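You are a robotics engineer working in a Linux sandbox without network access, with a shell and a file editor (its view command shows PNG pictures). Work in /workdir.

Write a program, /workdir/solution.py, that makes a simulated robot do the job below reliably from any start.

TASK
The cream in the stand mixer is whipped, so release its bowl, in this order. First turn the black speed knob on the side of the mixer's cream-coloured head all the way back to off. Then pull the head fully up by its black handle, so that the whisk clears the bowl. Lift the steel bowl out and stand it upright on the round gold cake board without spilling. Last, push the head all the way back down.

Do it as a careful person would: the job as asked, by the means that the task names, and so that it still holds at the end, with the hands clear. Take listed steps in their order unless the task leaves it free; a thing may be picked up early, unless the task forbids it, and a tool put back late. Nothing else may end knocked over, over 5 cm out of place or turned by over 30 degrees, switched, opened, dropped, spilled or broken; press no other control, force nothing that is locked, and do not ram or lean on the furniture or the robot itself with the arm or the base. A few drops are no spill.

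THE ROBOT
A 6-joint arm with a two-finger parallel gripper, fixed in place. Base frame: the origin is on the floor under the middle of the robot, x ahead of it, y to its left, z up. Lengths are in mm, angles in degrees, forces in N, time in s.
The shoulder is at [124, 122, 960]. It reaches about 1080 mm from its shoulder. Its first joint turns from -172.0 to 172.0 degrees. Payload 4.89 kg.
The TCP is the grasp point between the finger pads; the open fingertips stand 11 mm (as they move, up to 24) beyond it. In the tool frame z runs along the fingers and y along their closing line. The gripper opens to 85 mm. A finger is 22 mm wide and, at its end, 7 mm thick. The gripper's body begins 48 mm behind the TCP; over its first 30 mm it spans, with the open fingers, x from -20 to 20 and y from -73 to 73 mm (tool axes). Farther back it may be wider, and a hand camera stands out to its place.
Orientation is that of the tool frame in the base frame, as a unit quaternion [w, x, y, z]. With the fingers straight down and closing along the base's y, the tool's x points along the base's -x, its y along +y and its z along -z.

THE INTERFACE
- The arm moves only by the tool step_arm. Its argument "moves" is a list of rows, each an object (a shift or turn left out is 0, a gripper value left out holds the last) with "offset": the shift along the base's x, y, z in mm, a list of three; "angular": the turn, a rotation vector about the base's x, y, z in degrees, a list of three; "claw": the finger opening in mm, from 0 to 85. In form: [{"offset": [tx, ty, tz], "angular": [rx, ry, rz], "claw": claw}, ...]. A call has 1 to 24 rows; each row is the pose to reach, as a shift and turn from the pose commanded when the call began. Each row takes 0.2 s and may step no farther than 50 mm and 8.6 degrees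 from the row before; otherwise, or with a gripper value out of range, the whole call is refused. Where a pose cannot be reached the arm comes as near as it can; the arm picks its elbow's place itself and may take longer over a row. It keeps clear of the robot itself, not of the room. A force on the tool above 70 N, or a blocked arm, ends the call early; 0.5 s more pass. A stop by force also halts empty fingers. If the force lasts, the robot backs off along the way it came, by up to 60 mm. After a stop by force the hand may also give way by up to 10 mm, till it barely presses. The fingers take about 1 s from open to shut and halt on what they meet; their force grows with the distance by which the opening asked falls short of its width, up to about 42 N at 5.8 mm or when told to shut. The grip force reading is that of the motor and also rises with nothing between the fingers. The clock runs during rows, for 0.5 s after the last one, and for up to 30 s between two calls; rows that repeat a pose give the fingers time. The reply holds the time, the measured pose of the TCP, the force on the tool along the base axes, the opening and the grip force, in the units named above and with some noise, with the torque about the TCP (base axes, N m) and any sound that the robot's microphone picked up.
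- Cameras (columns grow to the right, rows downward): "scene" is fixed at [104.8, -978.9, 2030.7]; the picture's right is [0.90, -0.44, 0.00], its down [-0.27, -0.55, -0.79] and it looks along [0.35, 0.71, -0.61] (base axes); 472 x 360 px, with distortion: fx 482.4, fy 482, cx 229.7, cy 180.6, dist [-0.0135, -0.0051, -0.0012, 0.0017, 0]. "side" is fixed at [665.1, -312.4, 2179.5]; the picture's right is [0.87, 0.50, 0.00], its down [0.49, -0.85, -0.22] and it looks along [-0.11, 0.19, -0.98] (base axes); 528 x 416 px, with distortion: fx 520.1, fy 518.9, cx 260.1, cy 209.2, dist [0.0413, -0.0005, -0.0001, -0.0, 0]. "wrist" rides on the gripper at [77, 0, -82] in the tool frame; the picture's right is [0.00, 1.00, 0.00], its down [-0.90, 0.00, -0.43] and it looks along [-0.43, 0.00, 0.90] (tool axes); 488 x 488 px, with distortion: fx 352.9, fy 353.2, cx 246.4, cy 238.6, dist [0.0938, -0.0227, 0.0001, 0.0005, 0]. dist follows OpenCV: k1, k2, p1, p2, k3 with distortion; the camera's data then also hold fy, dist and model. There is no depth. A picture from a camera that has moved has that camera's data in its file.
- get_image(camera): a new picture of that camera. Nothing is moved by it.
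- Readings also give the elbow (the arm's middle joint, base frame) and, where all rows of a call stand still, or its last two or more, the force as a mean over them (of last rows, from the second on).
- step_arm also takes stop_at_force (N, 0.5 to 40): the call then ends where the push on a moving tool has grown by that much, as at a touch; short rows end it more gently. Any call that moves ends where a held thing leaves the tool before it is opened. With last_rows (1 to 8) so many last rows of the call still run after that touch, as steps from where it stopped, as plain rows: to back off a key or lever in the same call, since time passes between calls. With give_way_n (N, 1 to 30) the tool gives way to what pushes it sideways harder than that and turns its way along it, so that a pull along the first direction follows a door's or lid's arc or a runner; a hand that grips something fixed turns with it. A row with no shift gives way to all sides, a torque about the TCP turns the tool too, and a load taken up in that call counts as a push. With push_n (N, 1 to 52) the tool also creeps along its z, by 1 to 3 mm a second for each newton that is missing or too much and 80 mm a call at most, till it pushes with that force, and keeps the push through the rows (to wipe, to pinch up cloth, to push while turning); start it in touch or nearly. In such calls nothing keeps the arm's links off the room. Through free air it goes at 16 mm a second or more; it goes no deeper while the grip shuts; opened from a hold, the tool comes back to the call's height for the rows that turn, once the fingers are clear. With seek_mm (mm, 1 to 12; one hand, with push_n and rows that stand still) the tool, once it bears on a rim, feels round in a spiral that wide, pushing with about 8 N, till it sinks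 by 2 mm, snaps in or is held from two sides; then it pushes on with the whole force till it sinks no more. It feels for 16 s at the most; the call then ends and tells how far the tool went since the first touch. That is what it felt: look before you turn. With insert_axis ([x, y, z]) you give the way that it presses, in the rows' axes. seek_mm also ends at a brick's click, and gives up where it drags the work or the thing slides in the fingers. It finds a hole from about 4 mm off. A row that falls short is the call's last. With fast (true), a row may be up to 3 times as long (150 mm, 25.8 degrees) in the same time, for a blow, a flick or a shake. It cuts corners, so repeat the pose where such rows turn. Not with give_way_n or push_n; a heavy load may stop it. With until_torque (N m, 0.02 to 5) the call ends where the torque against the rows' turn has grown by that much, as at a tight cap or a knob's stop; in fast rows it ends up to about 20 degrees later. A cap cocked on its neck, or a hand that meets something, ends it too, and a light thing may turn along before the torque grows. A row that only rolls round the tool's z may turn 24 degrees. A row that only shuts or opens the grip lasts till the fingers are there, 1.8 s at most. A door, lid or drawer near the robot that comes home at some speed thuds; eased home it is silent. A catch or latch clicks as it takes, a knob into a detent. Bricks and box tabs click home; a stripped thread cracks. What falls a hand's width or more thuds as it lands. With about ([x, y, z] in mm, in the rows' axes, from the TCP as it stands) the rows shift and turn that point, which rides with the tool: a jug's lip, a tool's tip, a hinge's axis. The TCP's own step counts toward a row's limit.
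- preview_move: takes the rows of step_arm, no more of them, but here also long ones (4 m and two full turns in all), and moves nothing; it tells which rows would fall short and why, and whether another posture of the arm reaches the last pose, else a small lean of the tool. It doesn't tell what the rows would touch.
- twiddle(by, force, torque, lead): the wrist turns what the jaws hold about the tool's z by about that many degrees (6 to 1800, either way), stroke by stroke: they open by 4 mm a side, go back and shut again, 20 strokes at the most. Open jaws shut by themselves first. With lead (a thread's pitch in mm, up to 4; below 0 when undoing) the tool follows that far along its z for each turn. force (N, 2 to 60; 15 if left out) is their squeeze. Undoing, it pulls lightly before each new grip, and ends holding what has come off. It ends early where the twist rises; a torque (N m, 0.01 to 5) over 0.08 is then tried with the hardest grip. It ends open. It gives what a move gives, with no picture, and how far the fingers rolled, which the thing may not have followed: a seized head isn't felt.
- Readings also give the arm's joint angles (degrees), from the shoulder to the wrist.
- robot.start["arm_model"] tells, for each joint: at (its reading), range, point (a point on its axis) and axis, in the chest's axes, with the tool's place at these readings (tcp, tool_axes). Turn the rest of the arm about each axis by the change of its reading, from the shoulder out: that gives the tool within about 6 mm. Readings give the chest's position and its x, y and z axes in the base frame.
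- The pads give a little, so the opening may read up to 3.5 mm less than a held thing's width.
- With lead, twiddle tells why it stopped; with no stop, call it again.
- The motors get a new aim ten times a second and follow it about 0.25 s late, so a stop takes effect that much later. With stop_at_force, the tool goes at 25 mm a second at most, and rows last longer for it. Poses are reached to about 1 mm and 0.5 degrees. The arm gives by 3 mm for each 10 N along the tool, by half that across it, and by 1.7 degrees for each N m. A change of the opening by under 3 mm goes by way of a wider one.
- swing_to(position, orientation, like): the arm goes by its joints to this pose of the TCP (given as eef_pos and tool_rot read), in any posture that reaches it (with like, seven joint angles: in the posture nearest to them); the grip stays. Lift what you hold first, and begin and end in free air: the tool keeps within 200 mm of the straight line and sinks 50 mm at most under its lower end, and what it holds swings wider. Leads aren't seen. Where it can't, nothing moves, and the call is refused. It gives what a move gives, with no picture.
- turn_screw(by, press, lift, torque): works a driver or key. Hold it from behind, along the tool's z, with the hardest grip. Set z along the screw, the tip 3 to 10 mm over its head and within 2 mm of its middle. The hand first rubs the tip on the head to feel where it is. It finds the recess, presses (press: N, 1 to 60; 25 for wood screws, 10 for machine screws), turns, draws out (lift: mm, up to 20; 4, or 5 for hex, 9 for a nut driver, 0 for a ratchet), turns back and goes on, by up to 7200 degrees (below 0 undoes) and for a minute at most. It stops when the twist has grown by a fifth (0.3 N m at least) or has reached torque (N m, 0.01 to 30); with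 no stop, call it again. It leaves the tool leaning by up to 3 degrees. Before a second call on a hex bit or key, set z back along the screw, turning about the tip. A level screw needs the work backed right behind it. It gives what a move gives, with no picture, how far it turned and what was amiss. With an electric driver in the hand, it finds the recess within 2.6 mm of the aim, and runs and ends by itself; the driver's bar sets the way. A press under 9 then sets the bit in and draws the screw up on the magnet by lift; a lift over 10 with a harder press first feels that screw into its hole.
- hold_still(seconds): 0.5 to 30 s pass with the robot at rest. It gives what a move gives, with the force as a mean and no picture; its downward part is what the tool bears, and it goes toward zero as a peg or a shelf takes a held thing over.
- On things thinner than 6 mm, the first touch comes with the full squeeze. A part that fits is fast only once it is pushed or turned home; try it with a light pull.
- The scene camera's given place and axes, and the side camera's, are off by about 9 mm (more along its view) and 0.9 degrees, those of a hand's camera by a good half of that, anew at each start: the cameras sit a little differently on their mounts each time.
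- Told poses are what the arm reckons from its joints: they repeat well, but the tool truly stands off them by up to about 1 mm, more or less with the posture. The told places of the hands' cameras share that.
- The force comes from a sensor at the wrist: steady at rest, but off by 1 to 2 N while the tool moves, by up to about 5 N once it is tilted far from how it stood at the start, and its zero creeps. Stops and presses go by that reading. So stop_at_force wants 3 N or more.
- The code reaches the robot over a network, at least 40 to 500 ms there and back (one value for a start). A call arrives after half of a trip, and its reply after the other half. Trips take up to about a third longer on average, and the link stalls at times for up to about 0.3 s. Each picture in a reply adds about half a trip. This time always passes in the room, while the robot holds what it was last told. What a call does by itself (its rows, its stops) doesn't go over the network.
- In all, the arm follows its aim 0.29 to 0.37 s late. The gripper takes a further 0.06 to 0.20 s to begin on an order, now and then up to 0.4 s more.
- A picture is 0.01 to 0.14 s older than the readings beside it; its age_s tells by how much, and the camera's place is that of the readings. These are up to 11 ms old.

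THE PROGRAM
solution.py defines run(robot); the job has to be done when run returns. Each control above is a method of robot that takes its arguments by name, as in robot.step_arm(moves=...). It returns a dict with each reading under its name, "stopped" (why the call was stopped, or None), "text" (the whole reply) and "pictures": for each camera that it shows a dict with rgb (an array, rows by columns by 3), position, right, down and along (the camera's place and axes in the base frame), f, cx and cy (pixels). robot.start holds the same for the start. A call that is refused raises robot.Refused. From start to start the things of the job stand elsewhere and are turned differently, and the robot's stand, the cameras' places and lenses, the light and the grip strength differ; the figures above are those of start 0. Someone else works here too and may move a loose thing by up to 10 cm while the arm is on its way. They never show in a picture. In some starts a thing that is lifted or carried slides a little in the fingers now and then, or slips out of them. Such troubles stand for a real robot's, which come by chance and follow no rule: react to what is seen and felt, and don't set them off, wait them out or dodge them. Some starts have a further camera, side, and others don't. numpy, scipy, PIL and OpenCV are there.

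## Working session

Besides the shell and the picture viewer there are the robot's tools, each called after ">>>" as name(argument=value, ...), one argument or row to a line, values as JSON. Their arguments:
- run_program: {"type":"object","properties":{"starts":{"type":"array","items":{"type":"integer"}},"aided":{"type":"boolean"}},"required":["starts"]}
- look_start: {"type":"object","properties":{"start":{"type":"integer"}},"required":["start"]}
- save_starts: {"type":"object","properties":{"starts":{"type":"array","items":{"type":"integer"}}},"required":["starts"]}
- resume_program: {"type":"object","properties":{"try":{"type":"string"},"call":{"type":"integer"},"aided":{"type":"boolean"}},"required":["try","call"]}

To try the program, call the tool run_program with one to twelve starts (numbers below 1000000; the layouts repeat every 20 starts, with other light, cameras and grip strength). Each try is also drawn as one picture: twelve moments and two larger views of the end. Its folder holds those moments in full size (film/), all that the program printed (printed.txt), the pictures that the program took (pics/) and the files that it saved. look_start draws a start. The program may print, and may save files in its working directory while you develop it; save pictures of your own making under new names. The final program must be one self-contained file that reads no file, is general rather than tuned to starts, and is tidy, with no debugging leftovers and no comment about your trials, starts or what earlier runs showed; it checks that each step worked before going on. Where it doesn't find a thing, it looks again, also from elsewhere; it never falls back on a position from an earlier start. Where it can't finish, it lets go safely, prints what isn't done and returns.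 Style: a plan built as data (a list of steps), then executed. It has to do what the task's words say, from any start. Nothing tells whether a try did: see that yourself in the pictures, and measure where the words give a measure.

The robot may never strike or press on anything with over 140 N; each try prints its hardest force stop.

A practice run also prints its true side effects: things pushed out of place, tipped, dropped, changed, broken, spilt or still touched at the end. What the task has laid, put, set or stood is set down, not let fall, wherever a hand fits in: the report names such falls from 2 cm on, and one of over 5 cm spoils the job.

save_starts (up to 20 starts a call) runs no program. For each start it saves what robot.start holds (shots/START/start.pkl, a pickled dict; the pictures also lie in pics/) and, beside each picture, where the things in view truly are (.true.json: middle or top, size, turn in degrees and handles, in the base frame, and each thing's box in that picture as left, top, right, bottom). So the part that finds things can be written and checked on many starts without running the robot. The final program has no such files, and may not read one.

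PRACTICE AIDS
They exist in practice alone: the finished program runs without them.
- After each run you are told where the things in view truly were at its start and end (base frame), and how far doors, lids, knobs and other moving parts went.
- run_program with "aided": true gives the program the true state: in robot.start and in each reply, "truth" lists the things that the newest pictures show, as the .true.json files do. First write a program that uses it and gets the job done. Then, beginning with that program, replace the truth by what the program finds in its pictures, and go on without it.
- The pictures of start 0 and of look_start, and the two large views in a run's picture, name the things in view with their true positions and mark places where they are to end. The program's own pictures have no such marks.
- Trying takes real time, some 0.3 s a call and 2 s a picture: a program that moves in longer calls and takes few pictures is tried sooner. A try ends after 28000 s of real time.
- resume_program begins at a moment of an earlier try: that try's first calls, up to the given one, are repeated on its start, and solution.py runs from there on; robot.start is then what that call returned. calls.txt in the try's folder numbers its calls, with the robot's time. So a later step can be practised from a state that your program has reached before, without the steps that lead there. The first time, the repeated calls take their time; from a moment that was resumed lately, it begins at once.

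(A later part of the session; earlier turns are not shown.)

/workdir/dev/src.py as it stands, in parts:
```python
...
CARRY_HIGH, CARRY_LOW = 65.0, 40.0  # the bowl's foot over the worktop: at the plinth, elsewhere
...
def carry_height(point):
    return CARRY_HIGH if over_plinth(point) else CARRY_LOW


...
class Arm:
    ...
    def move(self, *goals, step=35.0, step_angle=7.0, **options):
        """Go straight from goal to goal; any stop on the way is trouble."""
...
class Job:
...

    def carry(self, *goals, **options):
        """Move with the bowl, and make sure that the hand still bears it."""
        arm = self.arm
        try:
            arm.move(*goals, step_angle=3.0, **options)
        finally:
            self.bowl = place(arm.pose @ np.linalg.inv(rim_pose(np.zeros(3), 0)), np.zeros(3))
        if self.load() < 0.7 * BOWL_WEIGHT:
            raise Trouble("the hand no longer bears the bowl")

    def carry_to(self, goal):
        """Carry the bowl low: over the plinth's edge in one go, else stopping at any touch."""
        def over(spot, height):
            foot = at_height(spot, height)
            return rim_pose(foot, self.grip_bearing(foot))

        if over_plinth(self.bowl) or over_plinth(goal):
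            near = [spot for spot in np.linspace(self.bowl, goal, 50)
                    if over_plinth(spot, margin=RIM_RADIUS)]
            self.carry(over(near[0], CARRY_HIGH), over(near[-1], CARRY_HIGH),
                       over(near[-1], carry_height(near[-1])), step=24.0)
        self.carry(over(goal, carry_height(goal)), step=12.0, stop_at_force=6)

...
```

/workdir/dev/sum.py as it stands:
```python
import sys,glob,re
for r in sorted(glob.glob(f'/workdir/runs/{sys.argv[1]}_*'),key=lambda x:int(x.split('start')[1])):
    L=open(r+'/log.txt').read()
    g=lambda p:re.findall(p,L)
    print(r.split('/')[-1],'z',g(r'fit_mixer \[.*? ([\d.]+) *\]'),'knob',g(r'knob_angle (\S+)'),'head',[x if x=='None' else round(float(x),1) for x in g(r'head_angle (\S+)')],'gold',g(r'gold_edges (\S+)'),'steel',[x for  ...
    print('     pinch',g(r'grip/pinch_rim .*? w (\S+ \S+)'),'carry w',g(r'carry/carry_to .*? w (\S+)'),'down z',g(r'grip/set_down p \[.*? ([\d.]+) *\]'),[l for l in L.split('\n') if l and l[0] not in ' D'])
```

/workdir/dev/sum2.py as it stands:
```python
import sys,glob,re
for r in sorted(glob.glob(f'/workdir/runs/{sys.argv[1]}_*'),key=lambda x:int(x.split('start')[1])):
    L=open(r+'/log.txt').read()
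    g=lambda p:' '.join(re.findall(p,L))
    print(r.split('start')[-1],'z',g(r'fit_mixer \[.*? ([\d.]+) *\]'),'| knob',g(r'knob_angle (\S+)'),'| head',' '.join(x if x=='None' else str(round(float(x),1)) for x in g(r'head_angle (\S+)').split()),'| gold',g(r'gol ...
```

```bash
cd /workdir; sed -n '/take_bowl/,/Done: stand/p' runs/015_start62/log.txt | cut -c1-150 | head -22
```

```text
  [45] t88 take_bowl/move_bowl p [267.4 -87.1 222.5] F [0.9 0.2 0.2] T [-0.04  0.11  0.03] w 29.7 0.0 q [-26. 118.]  
  [46] t92 approach/pinch_rim p [224.8 -93.2 174.9] F [0.6 0.4 0.6] T [-0.05  0.05  0.04] w 29.7 0.0 q [-27. 112.]  
  [47] t93 bears/pinch_rim p [224.9 -93.3 174.9] F [0.8 0.4 0.3] T [-0.06  0.11  0.04] w 29.7 0.1 q [-27. 112.]  
  [48] t95 grip/pinch_rim p [224.7 -93.6 174.8] F [ 0.3 -1.3  0.2] T [-0.49 -0.    0.04] w 3.6 20.9 q [-28. 112.]  
  [49] t97 carry/take_bowl p [224.7 -94.  199.6] F [ 0.4  0.  -8.6] T [-0.83 -0.06  0.  ] w 4.5 21.6 q [-27. 109.]  
  [50] t98 bears/load p [224.7 -94.  199.7] F [ 0.5  0.1 -8.4] T [-0.83 -0.06 -0.01] w 4.5 21.5 q [-27. 109.]  
  [51] t104 carry/carry_to p [ 295.5 -309.2  199.5] F [ 0.6  0.1 -8.5] T [-0.87 -0.04  0.03] w 4.5 21.6 q [-2. 93.]  
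  [52] t106 carry/carry_to p [ 298.8 -318.2  174.7] F [ 0.5  0.1 -8. ] T [-0.82 -0.1   0.02] w 4.5 21.4 q [-1. 95.]  
  [53] t107 bears/load p [ 298.8 -317.9  174.9] F [ 0.6 -0.1 -7.7] T [-0.81 -0.11  0.  ] w 4.5 22.0 q [-1. 95.]  
  [54] t114 carry/carry_to p [ 346.2 -460.2  175.4] F [ 0.5 -0.1 -8.5] T [-0.82 -0.04  0.  ] w 4.8 21.7 q [11. 75.]  
  [55] t115 bears/load p [ 346.6 -460.6  175.1] F [ 0.4  0.4 -8.1] T [-0.88 -0.09  0.04] w 4.8 21.5 q [11. 75.]  
  [56] pic ['move_bowl', 'carry_out']
   == gold_edges 0.09 [ 322. -366.    3.] base [747.   96.6 915.5]
  [57] t117 bears/load p [ 346.6 -460.6  175.1] F [ 0.4  0.4 -8.3] T [-0.89 -0.07  0.04] w 4.8 21.5 q [11. 75.]  
  [58] t122 set_down/move_bowl p [ 346.4 -459.9  139.3] F [ 0.8  0.  -7.8] T [-0.8  -0.04  0.03] w 4.8 21.2 q [11. 78.]  
  [59] t124 set_down/move_bowl p [ 346.9 -460.2  137.3] F [ 0.6  0.1 -5.9] T [-0.71 -0.06  0.03] w 4.5 21.2 q [11. 78.] stopped in row 5: the force on
  [60] t125 bears/load p [ 346.2 -459.9  137.3] F [ 1.3  0.  -6.9] T [-0.78 -0.09  0.  ] w 4.5 21.1 q [11. 78.]  
  [61] t127 set_down/move_bowl p [ 346.8 -460.5  137.1] F [ 0.9 -2.4  0.4] T [-0.66 -0.13 -0.01] w 3.9 21.5 q [11. 78.]  
  [62] t128 bears/load p [ 346.7 -460.4  137.1] F [ 1.2 -2.8  0.6] T [-0.63 -0.11 -0.05] w 3.9 20.9 q [11. 78.]  
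  [63] t131 grip/set_down p [ 347.2 -460.6  137.1] F [0.8 0.1 0.1] T [-0.01  0.13  0.01] w 30.0 0.0 q [11. 78.]  
  [64] t133 set_down/move_bowl p [ 390.  -453.   182.5] F [ 0.8  0.1 -0.3] T [-0.04  0.16  0.01] w 30.0 0.0 q [16. 85.]  
  [65] t135 survey_bowl/bowl_is_on_board p [ 453.9 -227.2  320.1] F [ 0.3  0.4 -0.3] T [-0.08  0.04 -0.01] w 84.8 0.0 q [-6. 94.]  
```

```bash
cd /workdir/dev; python3 - <<'EOF'
s=open('src.py').read()
a='''            self.carry(over(near[0], CARRY_HIGH), over(near[-1], CARRY_HIGH),
                       over(near[-1], carry_height(near[-1])), step=24.0)
'''
assert a in s
s=s.replace(a,'''            self.carry(over(near[0], CARRY_HIGH), over(near[-1], CARRY_HIGH), step=24.0)
            self.carry(over(near[-1], carry_height(near[-1])), step=4.0)
''')
open('../solution.py','w').write(s+open('wrap.py').read())
EOF
```

```text
(no output)
```

>>> run_program(
  starts=[62,67],
)

```text
start 62: the program ran to its end; ended at 167 s after 81 calls; force stops 0; side effects: none; picture: runs/016_start62/film.png
truly, at the start (base frame, mm): stand mixer speed dial middle [630.0, -407.0, 1198.0], turned to 40.0 degrees (shut 0.0, open 120.0); stand mixer head middle [629.0, -303.0, 1196.0], turned to -0.0 degrees (shut 0.0, open 50.0); mixer bowl middle [558.0, -259.0, 1026.0], turned -135.0 degrees; cake board middle [745.0, 98.0, 911.0], turned -12.0 degrees
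truly, at the end (base frame, mm): stand mixer speed dial middle [630.0, -407.0, 1198.0], turned to 0.0 degrees (shut 0.0, open 120.0); stand mixer head middle [629.0, -303.0, 1196.0], turned to -0.0 degrees (shut 0.0, open 50.0); mixer bowl middle [734.0, 84.0, 988.0], turned -134.0 degrees; cake board middle [745.0, 98.0, 911.0], turned -12.0 degrees; stand mixer beater middle [571.0, -246.0, 1041.0], turned to 11477.6 degrees (shut 0.0, open 180.0)
truly, parts that move: stand mixer speed dial turns from 0 (shut) to 120 (open) degrees: 40 at the start, -0 to 40 on the way, 0 at the end; stand mixer head turns from 0 (shut) to 50 (open) degrees: -0 at the start, -0 to 50 on the way, -0 at the end; stand mixer beater turns from 0 (shut) to 180 (open) degrees: 5577 at the start, 5577 to 11477.6 on the way, 11477.6 at the end; microwave door turns from 0 (shut) to 100 (open) degrees: 0 at the start, 0 to 0 on the way, 0 at the end; colouring pump slides from 0 (shut) to 13 (open) mm: -0 at the start, -0 to -0 on the way, -0 at the end
cameras ['scene', 'wrist', 'side']

start 67: the program ran to its end; ended at 182 s after 83 calls; force stops 0; side effects: none; picture: runs/016_start67/film.png
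truly, at the start (base frame, mm): stand mixer speed dial middle [665.0, -301.0, 1198.0], turned to 40.0 degrees (shut 0.0, open 120.0); stand mixer head middle [664.0, -197.0, 1196.0], turned to -0.0 degrees (shut 0.0, open 50.0); mixer bowl middle [594.0, -153.0, 1026.0], turned -135.0 degrees; cake board middle [800.0, 282.0, 911.0], turned 130.0 degrees
truly, at the end (base frame, mm): stand mixer speed dial middle [665.0, -301.0, 1198.0], turned to 0.0 degrees (shut 0.0, open 120.0); stand mixer head middle [664.0, -197.0, 1196.0], turned to -0.0 degrees (shut 0.0, open 50.0); mixer bowl middle [793.0, 263.0, 988.0], turned -116.0 degrees; cake board middle [800.0, 283.0, 911.0], turned 129.0 degrees; stand mixer beater middle [607.0, -140.0, 1041.0], turned to 12667.7 degrees (shut 0.0, open 180.0)
truly, parts that move: stand mixer speed dial turns from 0 (shut) to 120 (open) degrees: 40 at the start, -0 to 40 on the way, 0 at the end; stand mixer head turns from 0 (shut) to 50 (open) degrees: -0 at the start, -0 to 50 on the way, -0 at the end; stand mixer beater turns from 0 (shut) to 180 (open) degrees: 5879.4 at the start, 5879.4 to 12667.7 on the way, 12667.7 at the end; microwave door turns from 0 (shut) to 100 (open) degrees: 0 at the start, 0 to 0 on the way, 0 at the end; colouring pump slides from 0 (shut) to 13 (open) mm: -0 at the start, -0 to -0 on the way, -0 at the end
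cameras ['scene', 'wrist', 'side']
```

```bash
cd /workdir; for s in 62 67; do sed -n '/take_bowl/,/Done: stand/p' runs/016_start$s/log.txt | cut -c1-150 | sed -n 4,13p; done
```

```text
  [48] t94 grip/pinch_rim p [224.8 -94.  174.6] F [ 0.4 -1.2  0.1] T [-0.51 -0.01  0.03] w 3.6 20.9 q [-28. 112.]  
  [49] t96 carry/take_bowl p [224.7 -94.  199.7] F [ 1.1  0.2 -8.7] T [-0.86  0.02  0.  ] w 4.5 21.1 q [-27. 109.]  
  [50] t98 bears/load p [224.7 -94.  199.7] F [ 0.6  0.  -8.6] T [-0.83 -0.05 -0.01] w 4.5 21.6 q [-27. 109.]  
  [51] t101 carry/carry_to p [ 298.  -318.   199.6] F [ 0.6  0.2 -8.4] T [-0.83 -0.06  0.01] w 5.9 23.9 q [-1. 92.]  
  [52] t102 bears/load p [ 298.2 -318.3  199.4] F [ 1.   0.1 -8.5] T [-0.81 -0.01  0.01] w 6.4 23.4 q [-1. 92.]  
  [53] t104 carry/carry_to p [ 297.8 -319.1  174.4] F [ 1.3  0.  -8.2] T [-0.79 -0.   -0.01] w 6.4 23.5 q [-1. 94.]  
  [54] t106 bears/load p [ 297.8 -319.1  174.6] F [ 0.6  0.1 -8.1] T [-0.81 -0.11  0.02] w 6.4 22.9 q [-1. 94.]  
  [55] t113 carry/carry_to p [ 345.  -460.3  174.8] F [ 0.7  0.6 -8.7] T [-0.87 -0.04  0.04] w 5.9 23.3 q [11. 75.]  
  [56] t114 bears/load p [ 344.9 -460.2  174.8] F [ 0.1  0.4 -8.5] T [-0.83 -0.11  0.03] w 5.9 23.3 q [11. 75.]  
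  [57] pic ['move_bowl', 'carry_out']
  [48] t99 grip/pinch_rim p [225.  -94.  175.6] F [ 2.  -1.4  2.4] T [-0.42 -0.17 -0.09] w 3.6 24.9 q [-14. 108.]  
  [49] t102 carry/take_bowl p [224.9 -94.4 200. ] F [ 1.6 -1.3 -7.4] T [-0.71 -0.1  -0.13] w 4.3 25.6 q [-13. 105.]  
  [50] t103 bears/load p [225.  -94.4 200.2] F [ 1.2 -1.6 -7.2] T [-0.62 -0.12 -0.16] w 4.3 25.5 q [-13. 105.]  
  [51] t107 carry/carry_to p [ 306.  -316.4  200.1] F [ 1.3 -0.7 -6.9] T [-0.68 -0.15 -0.08] w 6.0 27.3 q [10. 82.]  
  [52] t109 bears/load p [ 306.  -316.   200.9] F [ 1.1 -0.2 -7. ] T [-0.74 -0.15 -0.04] w 6.0 27.5 q [10. 82.]  
  [53] t112 carry/carry_to p [ 306.5 -316.7  175. ] F [ 0.8 -0.8 -6.8] T [-0.68 -0.2  -0.07] w 6.0 27.6 q [10. 84.]  
  [54] t113 bears/load p [ 306.5 -316.7  175.1] F [ 0.8 -0.4 -6.5] T [-0.72 -0.22 -0.04] w 6.0 27.3 q [10. 84.]  
  [55] t124 carry/carry_to p [ 412.7 -517.8  175.4] F [ 1.1 -0.7 -5.9] T [-0.43 -0.33 -0.1 ] w 7.6 27.8 q [23. 56.]  
  [56] t126 bears/load p [ 412.7 -517.9  175.4] F [ 1.6 -0.1 -6.4] T [-0.45 -0.25 -0.09] w 7.6 27.6 q [23. 56.]  
  [57] pic ['move_bowl', 'carry_out']
```

```bash
cd /workdir/dev; python3 - <<'EOF'
s=open('src.py').read()
def rep(a,b):
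    global s
    assert s.count(a)==1,(s.count(a),a)
    s=s.replace(a,b)
rep("over(near[-1], carry_height(near[-1])), step=24.0)","over(near[-1], carry_height(near[-1])))")
rep("self.carry(over(goal, carry_height(goal)), step=12.0, stop_at_force=6)","self.carry(over(goal, carry_height(goal)), stop_at_force=6)")
rep('''    def carry(self, *goals, **options):
        """Move with the bowl, and make sure that the hand still bears it."""
        arm = self.arm
        try:
            arm.move(*goals, step_angle=3.0, **options)
''','''    def carry(self, *goals, step=12.0, **stops):
        """Move gently with the bowl, and make sure that the hand still bears it."""
        arm = self.arm
        try:
            arm.move(*goals, step=step, step_angle=3.0, **stops)
''')
open('src.py','w').write(s)
EOF
sed -n '/# The bowl and the cake board/,$p' src.py; cat src.py wrap.py > ../solution.py; sed -n '/take_bowl/,/Done: stand/p' ../runs/016_start67/log.txt | cut -c1-150 | sed -n 11,24p
```

```text
    # The bowl and the cake board

    def survey_bowl(self):
        """Find the bowl, looking round where it was last; gives the views that show it."""
        for guess in (self.bowl, self.bowl - 120 * Y, self.bowl + 120 * X):
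            views, toward = [], min(bearing_of(self.arm.shoulder - guess), 35)
            for bearing in (toward + 12, toward - 12):
                eye = at_height(guess + 290 * heading(bearing), 370)
                eye[0] = max(eye[0], CLEAR_OF_WHISK)
                self.arm.move(viewpoint(eye, at_height(guess, 90), heading(bearing)), claw=85)
                views.append(self.arm.look())
            bowl = find_bowl(views, guess, 170)
            if bowl is not None:
                self.bowl = bowl
                return views
        raise Trouble("the bowl is not to be seen standing upright")

    def survey_board(self):
        """Find the board on the free worktop beside the mixer."""
        for eye_side, side in ((-260, -330), (-130, -200), (-270, -520)):
            spot = np.array([280.0, side, 0])
            self.arm.move(viewpoint([470, eye_side, 430], spot), claw=85)
            self.board = find_board([self.arm.look()], spot, 280, share=0.5)
            if self.board is not None:
                return
        raise Trouble("the cake board is not to be seen")

    def grip_bearing(self, foot):
        """Where to hold the rim: away from the whisk, and turned toward the robot if far off."""
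        for bearing in range(-78, 1, 6):
            wrist = place(rim_pose(foot, bearing), -WRIST_BEHIND_TCP * Z)
            if np.linalg.norm(wrist - self.arm.shoulder) < EASY_REACH:
                break
        return bearing

    def pinch_rim(self, bearing):
        """Shut the fingers on the rim; gives how far apart they stay."""
        arm = self.arm
        arm.approach(rim_pose(self.bowl, bearing))
        self.unladen = arm.bears()
        arm.grip(0)
        return arm.opening

    def load(self):
        """How much of the bowl's weight hangs in the fingers."""
        pinched = SHUT_OPENING < self.arm.opening < ASTRIDE_OPENING - 3
        return self.arm.bears() - self.unladen if pinched else 0.0

    def take_bowl(self):
        """Feel along the rim for a spot where the pads lie flush, and lift the bowl by it."""
        arm = self.arm
        first, openings = self.grip_bearing(self.bowl), {}
        arm.move(*reversed(way_out(rim_pose(self.bowl, first))), claw=ASTRIDE_OPENING)
        self.at_rim = True
        for bearing in (first, first - 8, first + 8):
            openings[bearing] = self.pinch_rim(bearing)
            if openings[bearing] < FLUSH_OPENING:
                break
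            arm.grip(ASTRIDE_OPENING)
        else:
            self.pinch_rim(min(openings, key=openings.get))
        if not SHUT_OPENING < arm.opening < 12:
            raise Trouble("the fingers missed the bowl's rim")
        self.carry(shift((carry_height(self.bowl) - self.bowl[2]) * Z) @ arm.aim, step=3.0)

    def carry(self, *goals, step=12.0, **stops):
        """Move gently with the bowl, and make sure that the hand still bears it."""
        arm = self.arm
        try:
            arm.move(*goals, step=step, step_angle=3.0, **stops)
        finally:
            self.bowl = place(arm.pose @ np.linalg.inv(rim_pose(np.zeros(3), 0)), np.zeros(3))
        if self.load() < 0.7 * BOWL_WEIGHT:
            raise Trouble("the hand no longer bears the bowl")

    def carry_to(self, goal):
        """Carry the bowl low: over the plinth's edge in one go, else stopping at any touch."""
        def over(spot, height):
            foot = at_height(spot, height)
            return rim_pose(foot, self.grip_bearing(foot))

        if over_plinth(self.bowl) or over_plinth(goal):
            near = [spot for spot in np.linspace(self.bowl, goal, 50)
                    if over_plinth(spot, margin=RIM_RADIUS)]
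            self.carry(over(near[0], CARRY_HIGH), over(near[-1], CARRY_HIGH),
                       over(near[-1], carry_height(near[-1])))
        self.carry(over(goal, carry_height(goal)), stop_at_force=6)

    def set_down(self):
        """Lower the bowl until what is under it takes its weight, then open and draw back."""
        arm = self.arm
        if self.load() > 2:
            lowest = shift(-(self.bowl[2] + 12) * Z) @ arm.aim
            arm.follow(line(arm.aim, lowest, 1.5, 1.0), stop_at_force=5)
            for _ in range(8):
                if self.load() < 2:
                    break
                arm.follow(line(arm.aim, shift(-3 * Z) @ arm.aim, 1.5, 1.0))
        arm.grip(ASTRIDE_OPENING)
        self.at_rim = False
        arm.move(*way_out(arm.aim), step=15.0, step_angle=3.0)

    def uncover_board(self):
        """Stand the bowl back on the mixer, since it may be hiding the board."""
        self.survey_bowl()
        self.take_bowl()
        self.carry_to(SEAT)
        self.set_down()
        self.arm.move(HOME, claw=85)

    def move_bowl(self):
        self.arm.move(HOME, claw=85)
        if self.board is None:
            if not over_plinth(self.bowl):
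                self.uncover_board()
            self.survey_board()
        self.survey_bowl()
        self.take_bowl()
        self.carry_to(self.board)
        board = find_board([self.arm.look()], self.board, 130, share=0.2)
        if board is not None and apart(board, self.board) > ON_BOARD:
            self.board = board
            self.carry_to(self.board)
        self.set_down()

    def bowl_is_on_board(self):
        views = self.survey_bowl()
        self.board = find_board(views, self.bowl, 130, share=0.2)
        return self.board is not None and apart(self.bowl, self.board) < ON_BOARD

    # Leaving

    def withdraw(self):
        self.arm.move(BEFORE_NOSE, HOME, claw=85)

    def hand_is_clear(self):
        return np.linalg.norm(difference(self.arm.pose, HOME)[0]) < 20

    def let_go(self):
        """After trouble: set down what is held, open the fingers and draw back."""
        arm = self.arm
        if self.at_rim:
            self.set_down()
        else:
            arm.grip(min(85, arm.opening + 30))
            arm.back_off(60)


Step = namedtuple("Step", "name action check tries")

PLAN = [
    Step("find the mixer", Job.locate_mixer, Job.mixer_is_known, 3),
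    Step("turn the speed knob to off", Job.switch_off, Job.knob_is_off, 4),
    Step("pull the head fully up", Job.raise_head, Job.head_is_up, 3),
    Step("stand the bowl on the cake board", Job.move_bowl, Job.bowl_is_on_board, 8),
    Step("push the head all the way down", Job.lower_head, Job.head_is_down, 3),
    Step("take the hand clear", Job.withdraw, Job.hand_is_clear, 2),
]


def carry_out(step, job):
    """Try the step until its check holds; tells whether it did."""
    for _ in range(step.tries):
        try:
            step.action(job)
            if step.check(job):
                return True
            print(f"{step.name}: the check does not hold yet")
        except (Trouble, job.robot.Refused) as trouble:
            print(f"{step.name}: {trouble}")
            try:
                job.let_go()
            except (Trouble, job.robot.Refused) as further:
                print(f"letting go: {further}")
    return False


def run(robot):
    job = Job(robot)
    for index, step in enumerate(PLAN):
        if not carry_out(step, job):
            print("Not done:", "; ".join(later.name for later in PLAN[index:]))
            return
        print("Done:", step.name)
  [55] t124 carry/carry_to p [ 412.7 -517.8  175.4] F [ 1.1 -0.7 -5.9] T [-0.43 -0.33 -0.1 ] w 7.6 27.8 q [23. 56.]  
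  [56] t126 bears/load p [ 412.7 -517.9  175.4] F [ 1.6 -0.1 -6.4] T [-0.45 -0.25 -0.09] w 7.6 27.6 q [23. 56.]  
  [57] pic ['move_bowl', 'carry_out']
   == gold_edges 0.03 [ 293.5 -483.     3. ] base [883.6 264.9 913.6]
  [58] t128 bears/load p [ 412.7 -517.9  175.4] F [ 1.5 -0.1 -6.7] T [-0.48 -0.24 -0.09] w 7.6 27.7 q [23. 56.]  
  [59] t132 set_down/move_bowl p [ 413.2 -518.3  156.1] F [ 1.3 -0.5 -4.5] T [-0.4  -0.24 -0.09] w 4.1 24.2 q [23. 58.] stopped in row 15: the force o
  [60] t133 bears/load p [ 413.2 -518.1  156.1] F [ 2.4 -2.  -3.1] T [-0.34 -0.18 -0.13] w 4.1 24.8 q [23. 58.]  
  [61] t135 set_down/move_bowl p [ 413.3 -517.8  154. ] F [ 2.  -1.8 -2.1] T [-0.41 -0.2  -0.05] w 3.6 24.4 q [23. 58.]  
  [62] t136 bears/load p [ 413.3 -517.8  154.1] F [ 2.2 -1.8 -2. ] T [-0.4  -0.2  -0.06] w 3.6 24.1 q [23. 58.]  
  [63] t137 set_down/move_bowl p [ 413.6 -517.9  153.8] F [ 1.5 -3.   4.4] T [-0.36 -0.23 -0.08] w 3.6 24.1 q [23. 58.]  
  [64] t139 bears/load p [ 413.7 -518.   153.8] F [ 1.8 -3.2  4.8] T [-0.34 -0.25 -0.09] w 3.6 24.2 q [23. 58.]  
  [65] t141 grip/set_down p [ 413.8 -518.4  153.5] F [ 0.8 -0.8  1.3] T [ 0.13  0.01 -0.1 ] w 30.0 0.0 q [23. 58.]  
  [66] t143 set_down/move_bowl p [ 452.  -497.5  198.3] F [ 0.9 -1.3  1.5] T [ 0.2  -0.04 -0.18] w 30.0 0.0 q [27. 68.]  
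  [67] t146 survey_bowl/bowl_is_on_board p [ 493.5 -296.9  320.3] F [ 0.6 -0.1  0.5] T [ 0.03  0.08 -0.03] w 85.3 0.1 q [16. 79.]  
```

>>> run_program(
  starts=[67,62,63,64,65,66,68,69,70,71,72,87],
)

```text
start 67: the program ran to its end; ended at 177 s after 79 calls; force stops 0; side effects: none; picture: runs/017_start67/film.png
truly, at the start (base frame, mm): stand mixer speed dial middle [665.0, -301.0, 1198.0], turned to 40.0 degrees (shut 0.0, open 120.0); stand mixer head middle [664.0, -197.0, 1196.0], turned to -0.0 degrees (shut 0.0, open 50.0); mixer bowl middle [594.0, -153.0, 1026.0], turned -135.0 degrees; cake board middle [800.0, 282.0, 911.0], turned 130.0 degrees
truly, at the end (base frame, mm): stand mixer speed dial middle [665.0, -301.0, 1198.0], turned to 0.0 degrees (shut 0.0, open 120.0); stand mixer head middle [664.0, -197.0, 1196.0], turned to -0.0 degrees (shut 0.0, open 50.0); mixer bowl middle [792.0, 264.0, 988.0], turned -117.0 degrees; cake board middle [800.0, 282.0, 911.0], turned 130.0 degrees; stand mixer beater middle [607.0, -140.0, 1041.0], turned to 12780.8 degrees (shut 0.0, open 180.0)
truly, parts that move: stand mixer speed dial turns from 0 (shut) to 120 (open) degrees: 40 at the start, -0 to 40 on the way, 0 at the end; stand mixer head turns from 0 (shut) to 50 (open) degrees: -0 at the start, -0 to 50 on the way, -0 at the end; stand mixer beater turns from 0 (shut) to 180 (open) degrees: 6228.6 at the start, 6228.6 to 12780.8 on the way, 12780.8 at the end; microwave door turns from 0 (shut) to 100 (open) degrees: 0 at the start, 0 to 0 on the way, 0 at the end; colouring pump slides from 0 (shut) to 13 (open) mm: -0 at the start, -0 to -0 on the way, -0 at the end
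cameras ['scene', 'wrist', 'side']

start 62: the program ran to its end; ended at 167 s after 79 calls; force stops 0; side effects: none; picture: runs/017_start62/film.png
truly, at the start (base frame, mm): stand mixer speed dial middle [630.0, -407.0, 1198.0], turned to 40.0 degrees (shut 0.0, open 120.0); stand mixer head middle [629.0, -303.0, 1196.0], turned to -0.0 degrees (shut 0.0, open 50.0); mixer bowl middle [558.0, -259.0, 1026.0], turned -135.0 degrees; cake board middle [745.0, 98.0, 911.0], turned -12.0 degrees
truly, at the end (base frame, mm): stand mixer speed dial middle [630.0, -407.0, 1198.0], turned to 0.0 degrees (shut 0.0, open 120.0); stand mixer head middle [629.0, -303.0, 1196.0], turned to -0.0 degrees (shut 0.0, open 50.0); mixer bowl middle [732.0, 85.0, 988.0], turned -135.0 degrees; cake board middle [745.0, 98.0, 911.0], turned -12.0 degrees; stand mixer beater middle [571.0, -246.0, 1041.0], turned to 12017.6 degrees (shut 0.0, open 180.0)
truly, parts that move: stand mixer speed dial turns from 0 (shut) to 120 (open) degrees: 40 at the start, -0 to 40 on the way, 0 at the end; stand mixer head turns from 0 (shut) to 50 (open) degrees: -0 at the start, -0 to 50 on the way, -0 at the end; stand mixer beater turns from 0 (shut) to 180 (open) degrees: 5929.8 at the start, 5929.8 to 12017.6 on the way, 12017.6 at the end; microwave door turns from 0 (shut) to 100 (open) degrees: 0 at the start, 0 to 0 on the way, 0 at the end; colouring pump slides from 0 (shut) to 13 (open) mm: -0 at the start, -0 to -0 on the way, -0 at the end
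cameras ['scene', 'wrist', 'side']

start 63: the program ran to its end; ended at 159 s after 79 calls; force stops 0; side effects: none; picture: runs/017_start63/film.png
truly, at the start (base frame, mm): stand mixer speed dial middle [700.0, -407.0, 1198.0], turned to 40.0 degrees (shut 0.0, open 120.0); stand mixer head middle [699.0, -303.0, 1196.0], turned to -0.0 degrees (shut 0.0, open 50.0); mixer bowl middle [629.0, -259.0, 1026.0], turned -135.0 degrees; cake board middle [856.0, 59.0, 911.0], turned -20.0 degrees
truly, at the end (base frame, mm): stand mixer speed dial middle [700.0, -407.0, 1198.0], turned to 0.0 degrees (shut 0.0, open 120.0); stand mixer head middle [699.0, -303.0, 1196.0], turned to -0.0 degrees (shut 0.0, open 50.0); mixer bowl middle [842.0, 48.0, 988.0], turned -135.0 degrees; cake board middle [856.0, 59.0, 911.0], turned -20.0 degrees; stand mixer beater middle [642.0, -246.0, 1041.0], turned to 11304.8 degrees (shut 0.0, open 180.0)
truly, parts that move: stand mixer speed dial turns from 0 (shut) to 120 (open) degrees: 40 at the start, -0 to 40 on the way, 0 at the end; stand mixer head turns from 0 (shut) to 50 (open) degrees: -0 at the start, -0 to 50 on the way, -0 at the end; stand mixer beater turns from 0 (shut) to 180 (open) degrees: 5764.2 at the start, 5764.2 to 11304.8 on the way, 11304.8 at the end; microwave door turns from 0 (shut) to 100 (open) degrees: 0 at the start, 0 to 0 on the way, 0 at the end; colouring pump slides from 0 (shut) to 13 (open) mm: -0 at the start, -0 to -0 on the way, -0 at the end
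cameras ['scene', 'wrist', 'side']

start 64: the program ran to its end; ended at 167 s after 79 calls; force stops 0; side effects: none; picture: runs/017_start64/film.png
truly, at the start (base frame, mm): stand mixer speed dial middle [665.0, -372.0, 1198.0], turned to 40.0 degrees (shut 0.0, open 120.0); stand mixer head middle [664.0, -268.0, 1196.0], turned to -0.0 degrees (shut 0.0, open 50.0); mixer bowl middle [594.0, -224.0, 1026.0], turned -135.0 degrees; cake board middle [864.0, 61.0, 911.0], turned 25.0 degrees
truly, at the end (base frame, mm): stand mixer speed dial middle [665.0, -372.0, 1198.0], turned to 0.0 degrees (shut 0.0, open 120.0); stand mixer head middle [664.0, -268.0, 1196.0], turned to -0.0 degrees (shut 0.0, open 50.0); mixer bowl middle [853.0, 43.0, 988.0], turned -129.0 degrees; cake board middle [864.0, 61.0, 911.0], turned 26.0 degrees; stand mixer beater middle [607.0, -211.0, 1041.0], turned to 11441.6 degrees (shut 0.0, open 180.0)
truly, parts that move: stand mixer speed dial turns from 0 (shut) to 120 (open) degrees: 40 at the start, -0 to 40 on the way, 0 at the end; stand mixer head turns from 0 (shut) to 50 (open) degrees: -0 at the start, -0 to 50 on the way, -0 at the end; stand mixer beater turns from 0 (shut) to 180 (open) degrees: 5746.2 at the start, 5746.2 to 11441.6 on the way, 11441.6 at the end; microwave door turns from 0 (shut) to 100 (open) degrees: 0 at the start, 0 to 0 on the way, 0 at the end; top prep counter drawer slides from 0 (shut) to 475 (open) mm: 0 at the start, 0 to 0 on the way, 0 at the end; colouring pump slides from 0 (shut) to 13 (open) mm: -0 at the start, -0 to -0 on the way, -0 at the end; second prep counter drawer slides from 0 (shut) to 475 (open) mm: 0 at the start, 0 to 0 on the way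, 0 at the end
cameras ['scene', 'wrist', 'side']

start 65: the program ran to its end; ended at 162 s after 80 calls; force stops 0; side effects: none; picture: runs/017_start65/film.png
truly, at the start (base frame, mm): stand mixer speed dial middle [700.0, -407.0, 1198.0], turned to 40.0 degrees (shut 0.0, open 120.0); stand mixer head middle [699.0, -303.0, 1196.0], turned to -0.0 degrees (shut 0.0, open 50.0); mixer bowl middle [629.0, -259.0, 1026.0], turned -135.0 degrees; cake board middle [875.0, 91.0, 911.0], turned -19.0 degrees
truly, at the end (base frame, mm): stand mixer speed dial middle [700.0, -407.0, 1198.0], turned to 0.0 degrees (shut 0.0, open 120.0); stand mixer head middle [699.0, -303.0, 1196.0], turned to -0.0 degrees (shut 0.0, open 50.0); mixer bowl middle [864.0, 75.0, 988.0], turned -123.0 degrees; cake board middle [875.0, 90.0, 911.0], turned -19.0 degrees; stand mixer beater middle [642.0, -246.0, 1041.0], turned to 11528.0 degrees (shut 0.0, open 180.0)
truly, parts that move: stand mixer speed dial turns from 0 (shut) to 120 (open) degrees: 40 at the start, -0 to 40 on the way, 0 at the end; stand mixer head turns from 0 (shut) to 50 (open) degrees: -0 at the start, -0 to 50 on the way, -0 at the end; stand mixer beater turns from 0 (shut) to 180 (open) degrees: 5825.4 at the start, 5825.4 to 11528 on the way, 11528 at the end; microwave door turns from 0 (shut) to 100 (open) degrees: 0 at the start, 0 to 0 on the way, 0 at the end; colouring pump slides from 0 (shut) to 13 (open) mm: -0 at the start, -0 to -0 on the way, -0 at the end
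cameras ['scene', 'wrist', 'side']

start 66: the program ran to its end; ended at 181 s after 79 calls; force stops 0; side effects: none; picture: runs/017_start66/film.png
truly, at the start (base frame, mm): stand mixer speed dial middle [736.0, -372.0, 1198.0], turned to 40.0 degrees (shut 0.0, open 120.0); stand mixer head middle [735.0, -268.0, 1196.0], turned to -0.0 degrees (shut 0.0, open 50.0); mixer bowl middle [664.0, -224.0, 1026.0], turned -135.0 degrees; cake board middle [822.0, 37.0, 911.0], turned 59.0 degrees
truly, at the end (base frame, mm): stand mixer speed dial middle [736.0, -372.0, 1198.0], turned to 0.0 degrees (shut 0.0, open 120.0); stand mixer head middle [735.0, -268.0, 1196.0], turned to -0.0 degrees (shut 0.0, open 50.0); mixer bowl middle [807.0, 24.0, 988.0], turned -136.0 degrees; cake board middle [822.0, 37.0, 911.0], turned 59.0 degrees; stand mixer beater middle [678.0, -211.0, 1041.0], turned to 13428.8 degrees (shut 0.0, open 180.0)
truly, parts that move: stand mixer speed dial turns from 0 (shut) to 120 (open) degrees: 40 at the start, -0 to 40 on the way, 0 at the end; stand mixer head turns from 0 (shut) to 50 (open) degrees: -0 at the start, -0 to 50 on the way, -0 at the end; stand mixer beater turns from 0 (shut) to 180 (open) degrees: 6541.8 at the start, 6541.8 to 13428.8 on the way, 13428.8 at the end; microwave door turns from 0 (shut) to 100 (open) degrees: 0 at the start, 0 to 0 on the way, 0 at the end; top prep counter drawer slides from 0 (shut) to 475 (open) mm: 0 at the start, 0 to 0 on the way, 0 at the end; colouring pump slides from 0 (shut) to 13 (open) mm: -0 at the start, -0 to -0 on the way, -0 at the end
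cameras ['scene', 'wrist', 'side']

start 68: the program ran to its end; ended at 158 s after 78 calls; force stops 0; side effects: none; picture: runs/017_start68/film.png
truly, at the start (base frame, mm): stand mixer speed dial middle [665.0, -372.0, 1198.0], turned to 40.0 degrees (shut 0.0, open 120.0); stand mixer head middle [664.0, -268.0, 1196.0], turned to -0.0 degrees (shut 0.0, open 50.0); mixer bowl middle [594.0, -224.0, 1026.0], turned -135.0 degrees; cake board middle [773.0, 23.0, 911.0], turned 147.0 degrees
truly, at the end (base frame, mm): stand mixer speed dial middle [665.0, -372.0, 1198.0], turned to 0.0 degrees (shut 0.0, open 120.0); stand mixer head middle [664.0, -268.0, 1196.0], turned to -0.0 degrees (shut 0.0, open 50.0); mixer bowl middle [763.0, 8.0, 988.0], turned -133.0 degrees; cake board middle [773.0, 23.0, 911.0], turned 147.0 degrees; stand mixer beater middle [607.0, -211.0, 1041.0], turned to 11794.4 degrees (shut 0.0, open 180.0)
truly, parts that move: stand mixer speed dial turns from 0 (shut) to 120 (open) degrees: 40 at the start, -0 to 40 on the way, 0 at the end; stand mixer head turns from 0 (shut) to 50 (open) degrees: -0 at the start, -0 to 50 on the way, -0 at the end; stand mixer beater turns from 0 (shut) to 180 (open) degrees: 5857.8 at the start, 5857.8 to 11794.4 on the way, 11794.4 at the end; microwave door turns from 0 (shut) to 100 (open) degrees: 0 at the start, 0 to 0 on the way, 0 at the end; colouring pump slides from 0 (shut) to 13 (open) mm: -0 at the start, -0 to -0 on the way, -0 at the end
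cameras ['scene', 'wrist', 'side']

start 69: the program ran to its end; ended at 158 s after 79 calls; force stops 0; side effects: none; picture: runs/017_start69/film.png
truly, at the start (base frame, mm): stand mixer speed dial middle [700.0, -407.0, 1198.0], turned to 40.0 degrees (shut 0.0, open 120.0); stand mixer head middle [699.0, -303.0, 1196.0], turned to -0.0 degrees (shut 0.0, open 50.0); mixer bowl middle [629.0, -259.0, 1026.0], turned -135.0 degrees; cake board middle [888.0, -10.0, 911.0], turned 66.0 degrees
truly, at the end (base frame, mm): stand mixer speed dial middle [700.0, -407.0, 1198.0], turned to 0.0 degrees (shut 0.0, open 120.0); stand mixer head middle [699.0, -303.0, 1196.0], turned to -0.0 degrees (shut 0.0, open 50.0); mixer bowl middle [878.0, -26.0, 988.0], turned -128.0 degrees; cake board middle [888.0, -10.0, 911.0], turned 66.0 degrees; stand mixer beater middle [642.0, -246.0, 1041.0], turned to 11592.8 degrees (shut 0.0, open 180.0)
truly, parts that move: stand mixer speed dial turns from 0 (shut) to 120 (open) degrees: 40 at the start, -0 to 40 on the way, 0 at the end; stand mixer head turns from 0 (shut) to 50 (open) degrees: -0 at the start, -0 to 50 on the way, -0 at the end; stand mixer beater turns from 0 (shut) to 180 (open) degrees: 5904.6 at the start, 5904.6 to 11592.8 on the way, 11592.8 at the end; microwave door turns from 0 (shut) to 100 (open) degrees: 0 at the start, 0 to 0 on the way, 0 at the end; colouring pump slides from 0 (shut) to 13 (open) mm: -0 at the start, -0 to -0 on the way, -0 at the end
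cameras ['scene', 'wrist', 'side']

start 70: the program ran to its end; ended at 149 s after 79 calls; force stops 0; side effects: none; picture: runs/017_start70/film.png
truly, at the start (base frame, mm): stand mixer speed dial middle [594.0, -372.0, 1198.0], turned to 40.0 degrees (shut 0.0, open 120.0); stand mixer head middle [593.0, -268.0, 1196.0], turned to -0.0 degrees (shut 0.0, open 50.0); mixer bowl middle [523.0, -224.0, 1026.0], turned -135.0 degrees; cake board middle [672.0, 18.0, 911.0], turned 47.0 degrees
truly, at the end (base frame, mm): stand mixer speed dial middle [594.0, -372.0, 1198.0], turned to 0.0 degrees (shut 0.0, open 120.0); stand mixer head middle [593.0, -268.0, 1196.0], turned to -0.0 degrees (shut 0.0, open 50.0); mixer bowl middle [660.0, 2.0, 988.0], turned -135.0 degrees; cake board middle [672.0, 18.0, 911.0], turned 47.0 degrees; stand mixer beater middle [536.0, -211.0, 1041.0], turned to 10815.2 degrees (shut 0.0, open 180.0)
truly, parts that move: stand mixer speed dial turns from 0 (shut) to 120 (open) degrees: 40 at the start, -0 to 40 on the way, 0 at the end; stand mixer head turns from 0 (shut) to 50 (open) degrees: -0 at the start, -0 to 50 on the way, -0 at the end; stand mixer beater turns from 0 (shut) to 180 (open) degrees: 5548.2 at the start, 5548.2 to 10815.2 on the way, 10815.2 at the end; microwave door turns from 0 (shut) to 100 (open) degrees: 0 at the start, 0 to 0 on the way, 0 at the end; colouring pump slides from 0 (shut) to 13 (open) mm: -0 at the start, -0 to -0 on the way, -0 at the end
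cameras ['scene', 'wrist', 'side']

start 71: the program ran to its end; ended at 159 s after 79 calls; force stops 0; side effects: none; picture: runs/017_start71/film.png
truly, at the start (base frame, mm): stand mixer speed dial middle [665.0, -372.0, 1198.0], turned to 40.0 degrees (shut 0.0, open 120.0); stand mixer head middle [664.0, -268.0, 1196.0], turned to -0.0 degrees (shut 0.0, open 50.0); mixer bowl middle [594.0, -224.0, 1026.0], turned -135.0 degrees; cake board middle [916.0, 77.0, 911.0], turned 29.0 degrees; stand mixer beater middle [607.0, -211.0, 1041.0], turned to 2509.8 degrees (shut 0.0, open 180.0); stand mixer middle [656.0, -260.0, 1022.0], turned -135.0 degrees
truly, at the end (base frame, mm): stand mixer speed dial middle [665.0, -372.0, 1198.0], turned to 0.0 degrees (shut 0.0, open 120.0); stand mixer head middle [664.0, -268.0, 1196.0], turned to -0.0 degrees (shut 0.0, open 50.0); mixer bowl middle [910.0, 56.0, 988.0], turned -110.0 degrees; cake board middle [916.0, 77.0, 911.0], turned 29.0 degrees; stand mixer beater middle [607.0, -211.0, 1041.0], turned to 11448.8 degrees (shut 0.0, open 180.0)
truly, parts that move: stand mixer speed dial turns from 0 (shut) to 120 (open) degrees: 40 at the start, -0 to 40 on the way, 0 at the end; stand mixer head turns from 0 (shut) to 50 (open) degrees: -0 at the start, -0 to 50 on the way, -0 at the end; stand mixer beater turns from 0 (shut) to 180 (open) degrees: 2509.8 at the start, 2509.8 to 11448.8 on the way, 11448.8 at the end; microwave door turns from 0 (shut) to 100 (open) degrees: 0 at the start, 0 to 0 on the way, 0 at the end; top prep counter drawer slides from 0 (shut) to 475 (open) mm: 0 at the start, 0 to 0 on the way, 0 at the end; colouring pump slides from 0 (shut)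 to 13 (open) mm: -0 at the start, -0 to -0 on the way, -0 at the end; second prep counter drawer slides from 0 (shut) to 475 (open) mm: 0 at the start, 0 to 0 on the way, 0 at the end
cameras ['scene', 'wrist', 'side']

start 72: the program ran to its end; ended at 157 s after 80 calls; force stops 0; side effects: none; picture: runs/017_start72/film.png
truly, at the start (base frame, mm): stand mixer speed dial middle [630.0, -407.0, 1198.0], turned to 40.0 degrees (shut 0.0, open 120.0); stand mixer head middle [629.0, -303.0, 1196.0], turned to -0.0 degrees (shut 0.0, open 50.0); mixer bowl middle [558.0, -259.0, 1026.0], turned -135.0 degrees; cake board middle [678.0, 93.0, 911.0], turned 10.0 degrees
truly, at the end (base frame, mm): stand mixer speed dial middle [630.0, -407.0, 1198.0], turned to 0.0 degrees (shut 0.0, open 120.0); stand mixer head middle [629.0, -303.0, 1196.0], turned to -0.0 degrees (shut 0.0, open 50.0); mixer bowl middle [665.0, 78.0, 988.0], turned -135.0 degrees; cake board middle [678.0, 93.0, 911.0], turned 10.0 degrees; stand mixer beater middle [571.0, -246.0, 1041.0], turned to 11398.4 degrees (shut 0.0, open 180.0)
truly, parts that move: stand mixer speed dial turns from 0 (shut) to 120 (open) degrees: 40 at the start, -0 to 40 on the way, 0 at the end; stand mixer head turns from 0 (shut) to 50 (open) degrees: -0 at the start, -0 to 50 on the way, -0 at the end; stand mixer beater turns from 0 (shut) to 180 (open) degrees: 6041.4 at the start, 6041.4 to 11398.4 on the way, 11398.4 at the end; microwave door turns from 0 (shut) to 100 (open) degrees: 0 at the start, 0 to 0 on the way, 0 at the end; top prep counter drawer slides from 0 (shut) to 475 (open) mm: 0 at the start, 0 to 0 on the way, 0 at the end; colouring pump slides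 from 0 (shut) to 13 (open) mm: -0 at the start, -0 to -0 on the way, -0 at the end
cameras ['scene', 'wrist', 'side']

start 87: the program ran to its end; ended at 176 s after 80 calls; force stops 0; side effects: none; picture: runs/017_start87/film.png
truly, at the start (base frame, mm): stand mixer speed dial middle [665.0, -301.0, 1198.0], turned to 40.0 degrees (shut 0.0, open 120.0); stand mixer head middle [664.0, -197.0, 1196.0], turned to -0.0 degrees (shut 0.0, open 50.0); mixer bowl middle [594.0, -153.0, 1026.0], turned -135.0 degrees; cake board middle [800.0, 282.0, 911.0], turned 130.0 degrees
truly, at the end (base frame, mm): stand mixer speed dial middle [665.0, -301.0, 1198.0], turned to 0.0 degrees (shut 0.0, open 120.0); stand mixer head middle [664.0, -197.0, 1196.0], turned to -0.0 degrees (shut 0.0, open 50.0); mixer bowl middle [792.0, 266.0, 988.0], turned -116.0 degrees; cake board middle [800.0, 282.0, 911.0], turned 130.0 degrees; stand mixer beater middle [607.0, -140.0, 1041.0], turned to 12248.0 degrees (shut 0.0, open 180.0)
truly, parts that move: stand mixer speed dial turns from 0 (shut) to 120 (open) degrees: 40 at the start, -0 to 40 on the way, 0 at the end; stand mixer head turns from 0 (shut) to 50 (open) degrees: -0 at the start, -0 to 50 on the way, -0 at the end; stand mixer beater turns from 0 (shut) to 180 (open) degrees: 6030.6 at the start, 6030.6 to 12248 on the way, 12248 at the end; microwave door turns from 0 (shut) to 100 (open) degrees: 0 at the start, 0 to 0 on the way, 0 at the end; colouring pump slides from 0 (shut) to 13 (open) mm: -0 at the start, -0 to -0 on the way, -0 at the end
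cameras ['scene', 'wrist', 'side']
```

```bash
cd /workdir; python3 dev/sum2.py 017; python3 dev/sum.py 017 | grep pinch | cut -c1-140
```

```text
62 z 912.5 | knob 44 1 | head -0.2 49.7 49.7 -0.2 | gold 0.95 0.09 0.42 | pinch 3.6 20.9 | down 137.1 
63 z 910.2 | knob 43 1 | head 0.1 49.8 49.8 0.1 | gold 0.94 0.07 0.4 | pinch 3.6 23.9 | down 137.2 
64 z 910.1 | knob 44 1 | head 0.1 49.9 49.9 0.1 | gold 0.92 0.12 0.44 | pinch 3.1 36.2 | down 135.1 
65 z 910.7 | knob 44 2 | head -0.1 49.9 49.8 -0.1 | gold 0.93 0.08 0.4 | pinch 3.3 25.6 | down 137.4 
66 z 912.4 | knob 43 1 | head -0.1 49.8 49.7 -0.1 | gold 0.93 0.11 0.41 | pinch 3.5 26.0 | down 135.9 
67 z 910.3 | knob 42 1 | head 0.1 49.9 49.9 0.1 | gold 0.95 0.1 0.43 | pinch 4.1 24.8 | down 140.5 
68 z 909.9 | knob 42 1 | head 0.1 49.8 49.8 0.1 | gold 0.94 0.06 0.43 | pinch 3.6 32.3 | down 153.7 
69 z 910.4 | knob 42 1 | head 0.0 49.8 49.8 0.0 | gold 0.94 0.08 0.45 | pinch 3.6 24.1 | down 139.3 
70 z 913.3 | knob 46 1 | head -0.4 49.7 49.7 -0.4 | gold 0.93 0.08 0.43 | pinch 3.7 28.1 | down 137. 
71 z 912. | knob 43 1 | head -0.4 49.7 49.6 -0.3 | gold 0.91 0.11 0.43 | pinch 3.2 33.1 | down 146.4 
72 z 911.6 | knob 42 0 | head -0.1 49.8 49.7 -0.0 | gold 0.94 0.09 0.42 | pinch 3.6 29.6 | down 136.8 
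87 z 910.4 | knob 42 1 | head 0.1 49.9 49.9 0.1 | gold 0.93 0.09 0.42 | pinch 3.2 39.1 | down 135.8 
     pinch ['3.6 20.9'] carry w ['4.8', '4.8'] down z ['137.1'] []
     pinch ['3.6 23.9'] carry w ['4.4', '4.4'] down z ['137.2'] []
     pinch ['3.1 36.2'] carry w ['3.1', '3.1'] down z ['135.1'] []
     pinch ['3.3 25.6'] carry w ['3.9', '3.9'] down z ['137.4'] []
     pinch ['3.5 26.0'] carry w ['4.0', '4.0'] down z ['135.9'] []
     pinch ['4.1 24.8'] carry w ['3.6', '3.6'] down z ['140.5'] []
     pinch ['3.6 32.3'] carry w ['4.4', '4.4'] down z ['153.7'] []
     pinch ['3.6 24.1'] carry w ['4.4', '4.4'] down z ['139.3'] []
     pinch ['3.7 28.1'] carry w ['4.1', '4.1'] down z ['137.'] []
     pinch ['3.2 33.1'] carry w ['3.2', '3.2'] down z ['146.4'] []
     pinch ['3.6 29.6'] carry w ['4.1', '4.1', '4.1'] down z ['136.8'] []
     pinch ['3.2 39.1'] carry w ['3.6', '3.6'] down z ['135.8'] []
```

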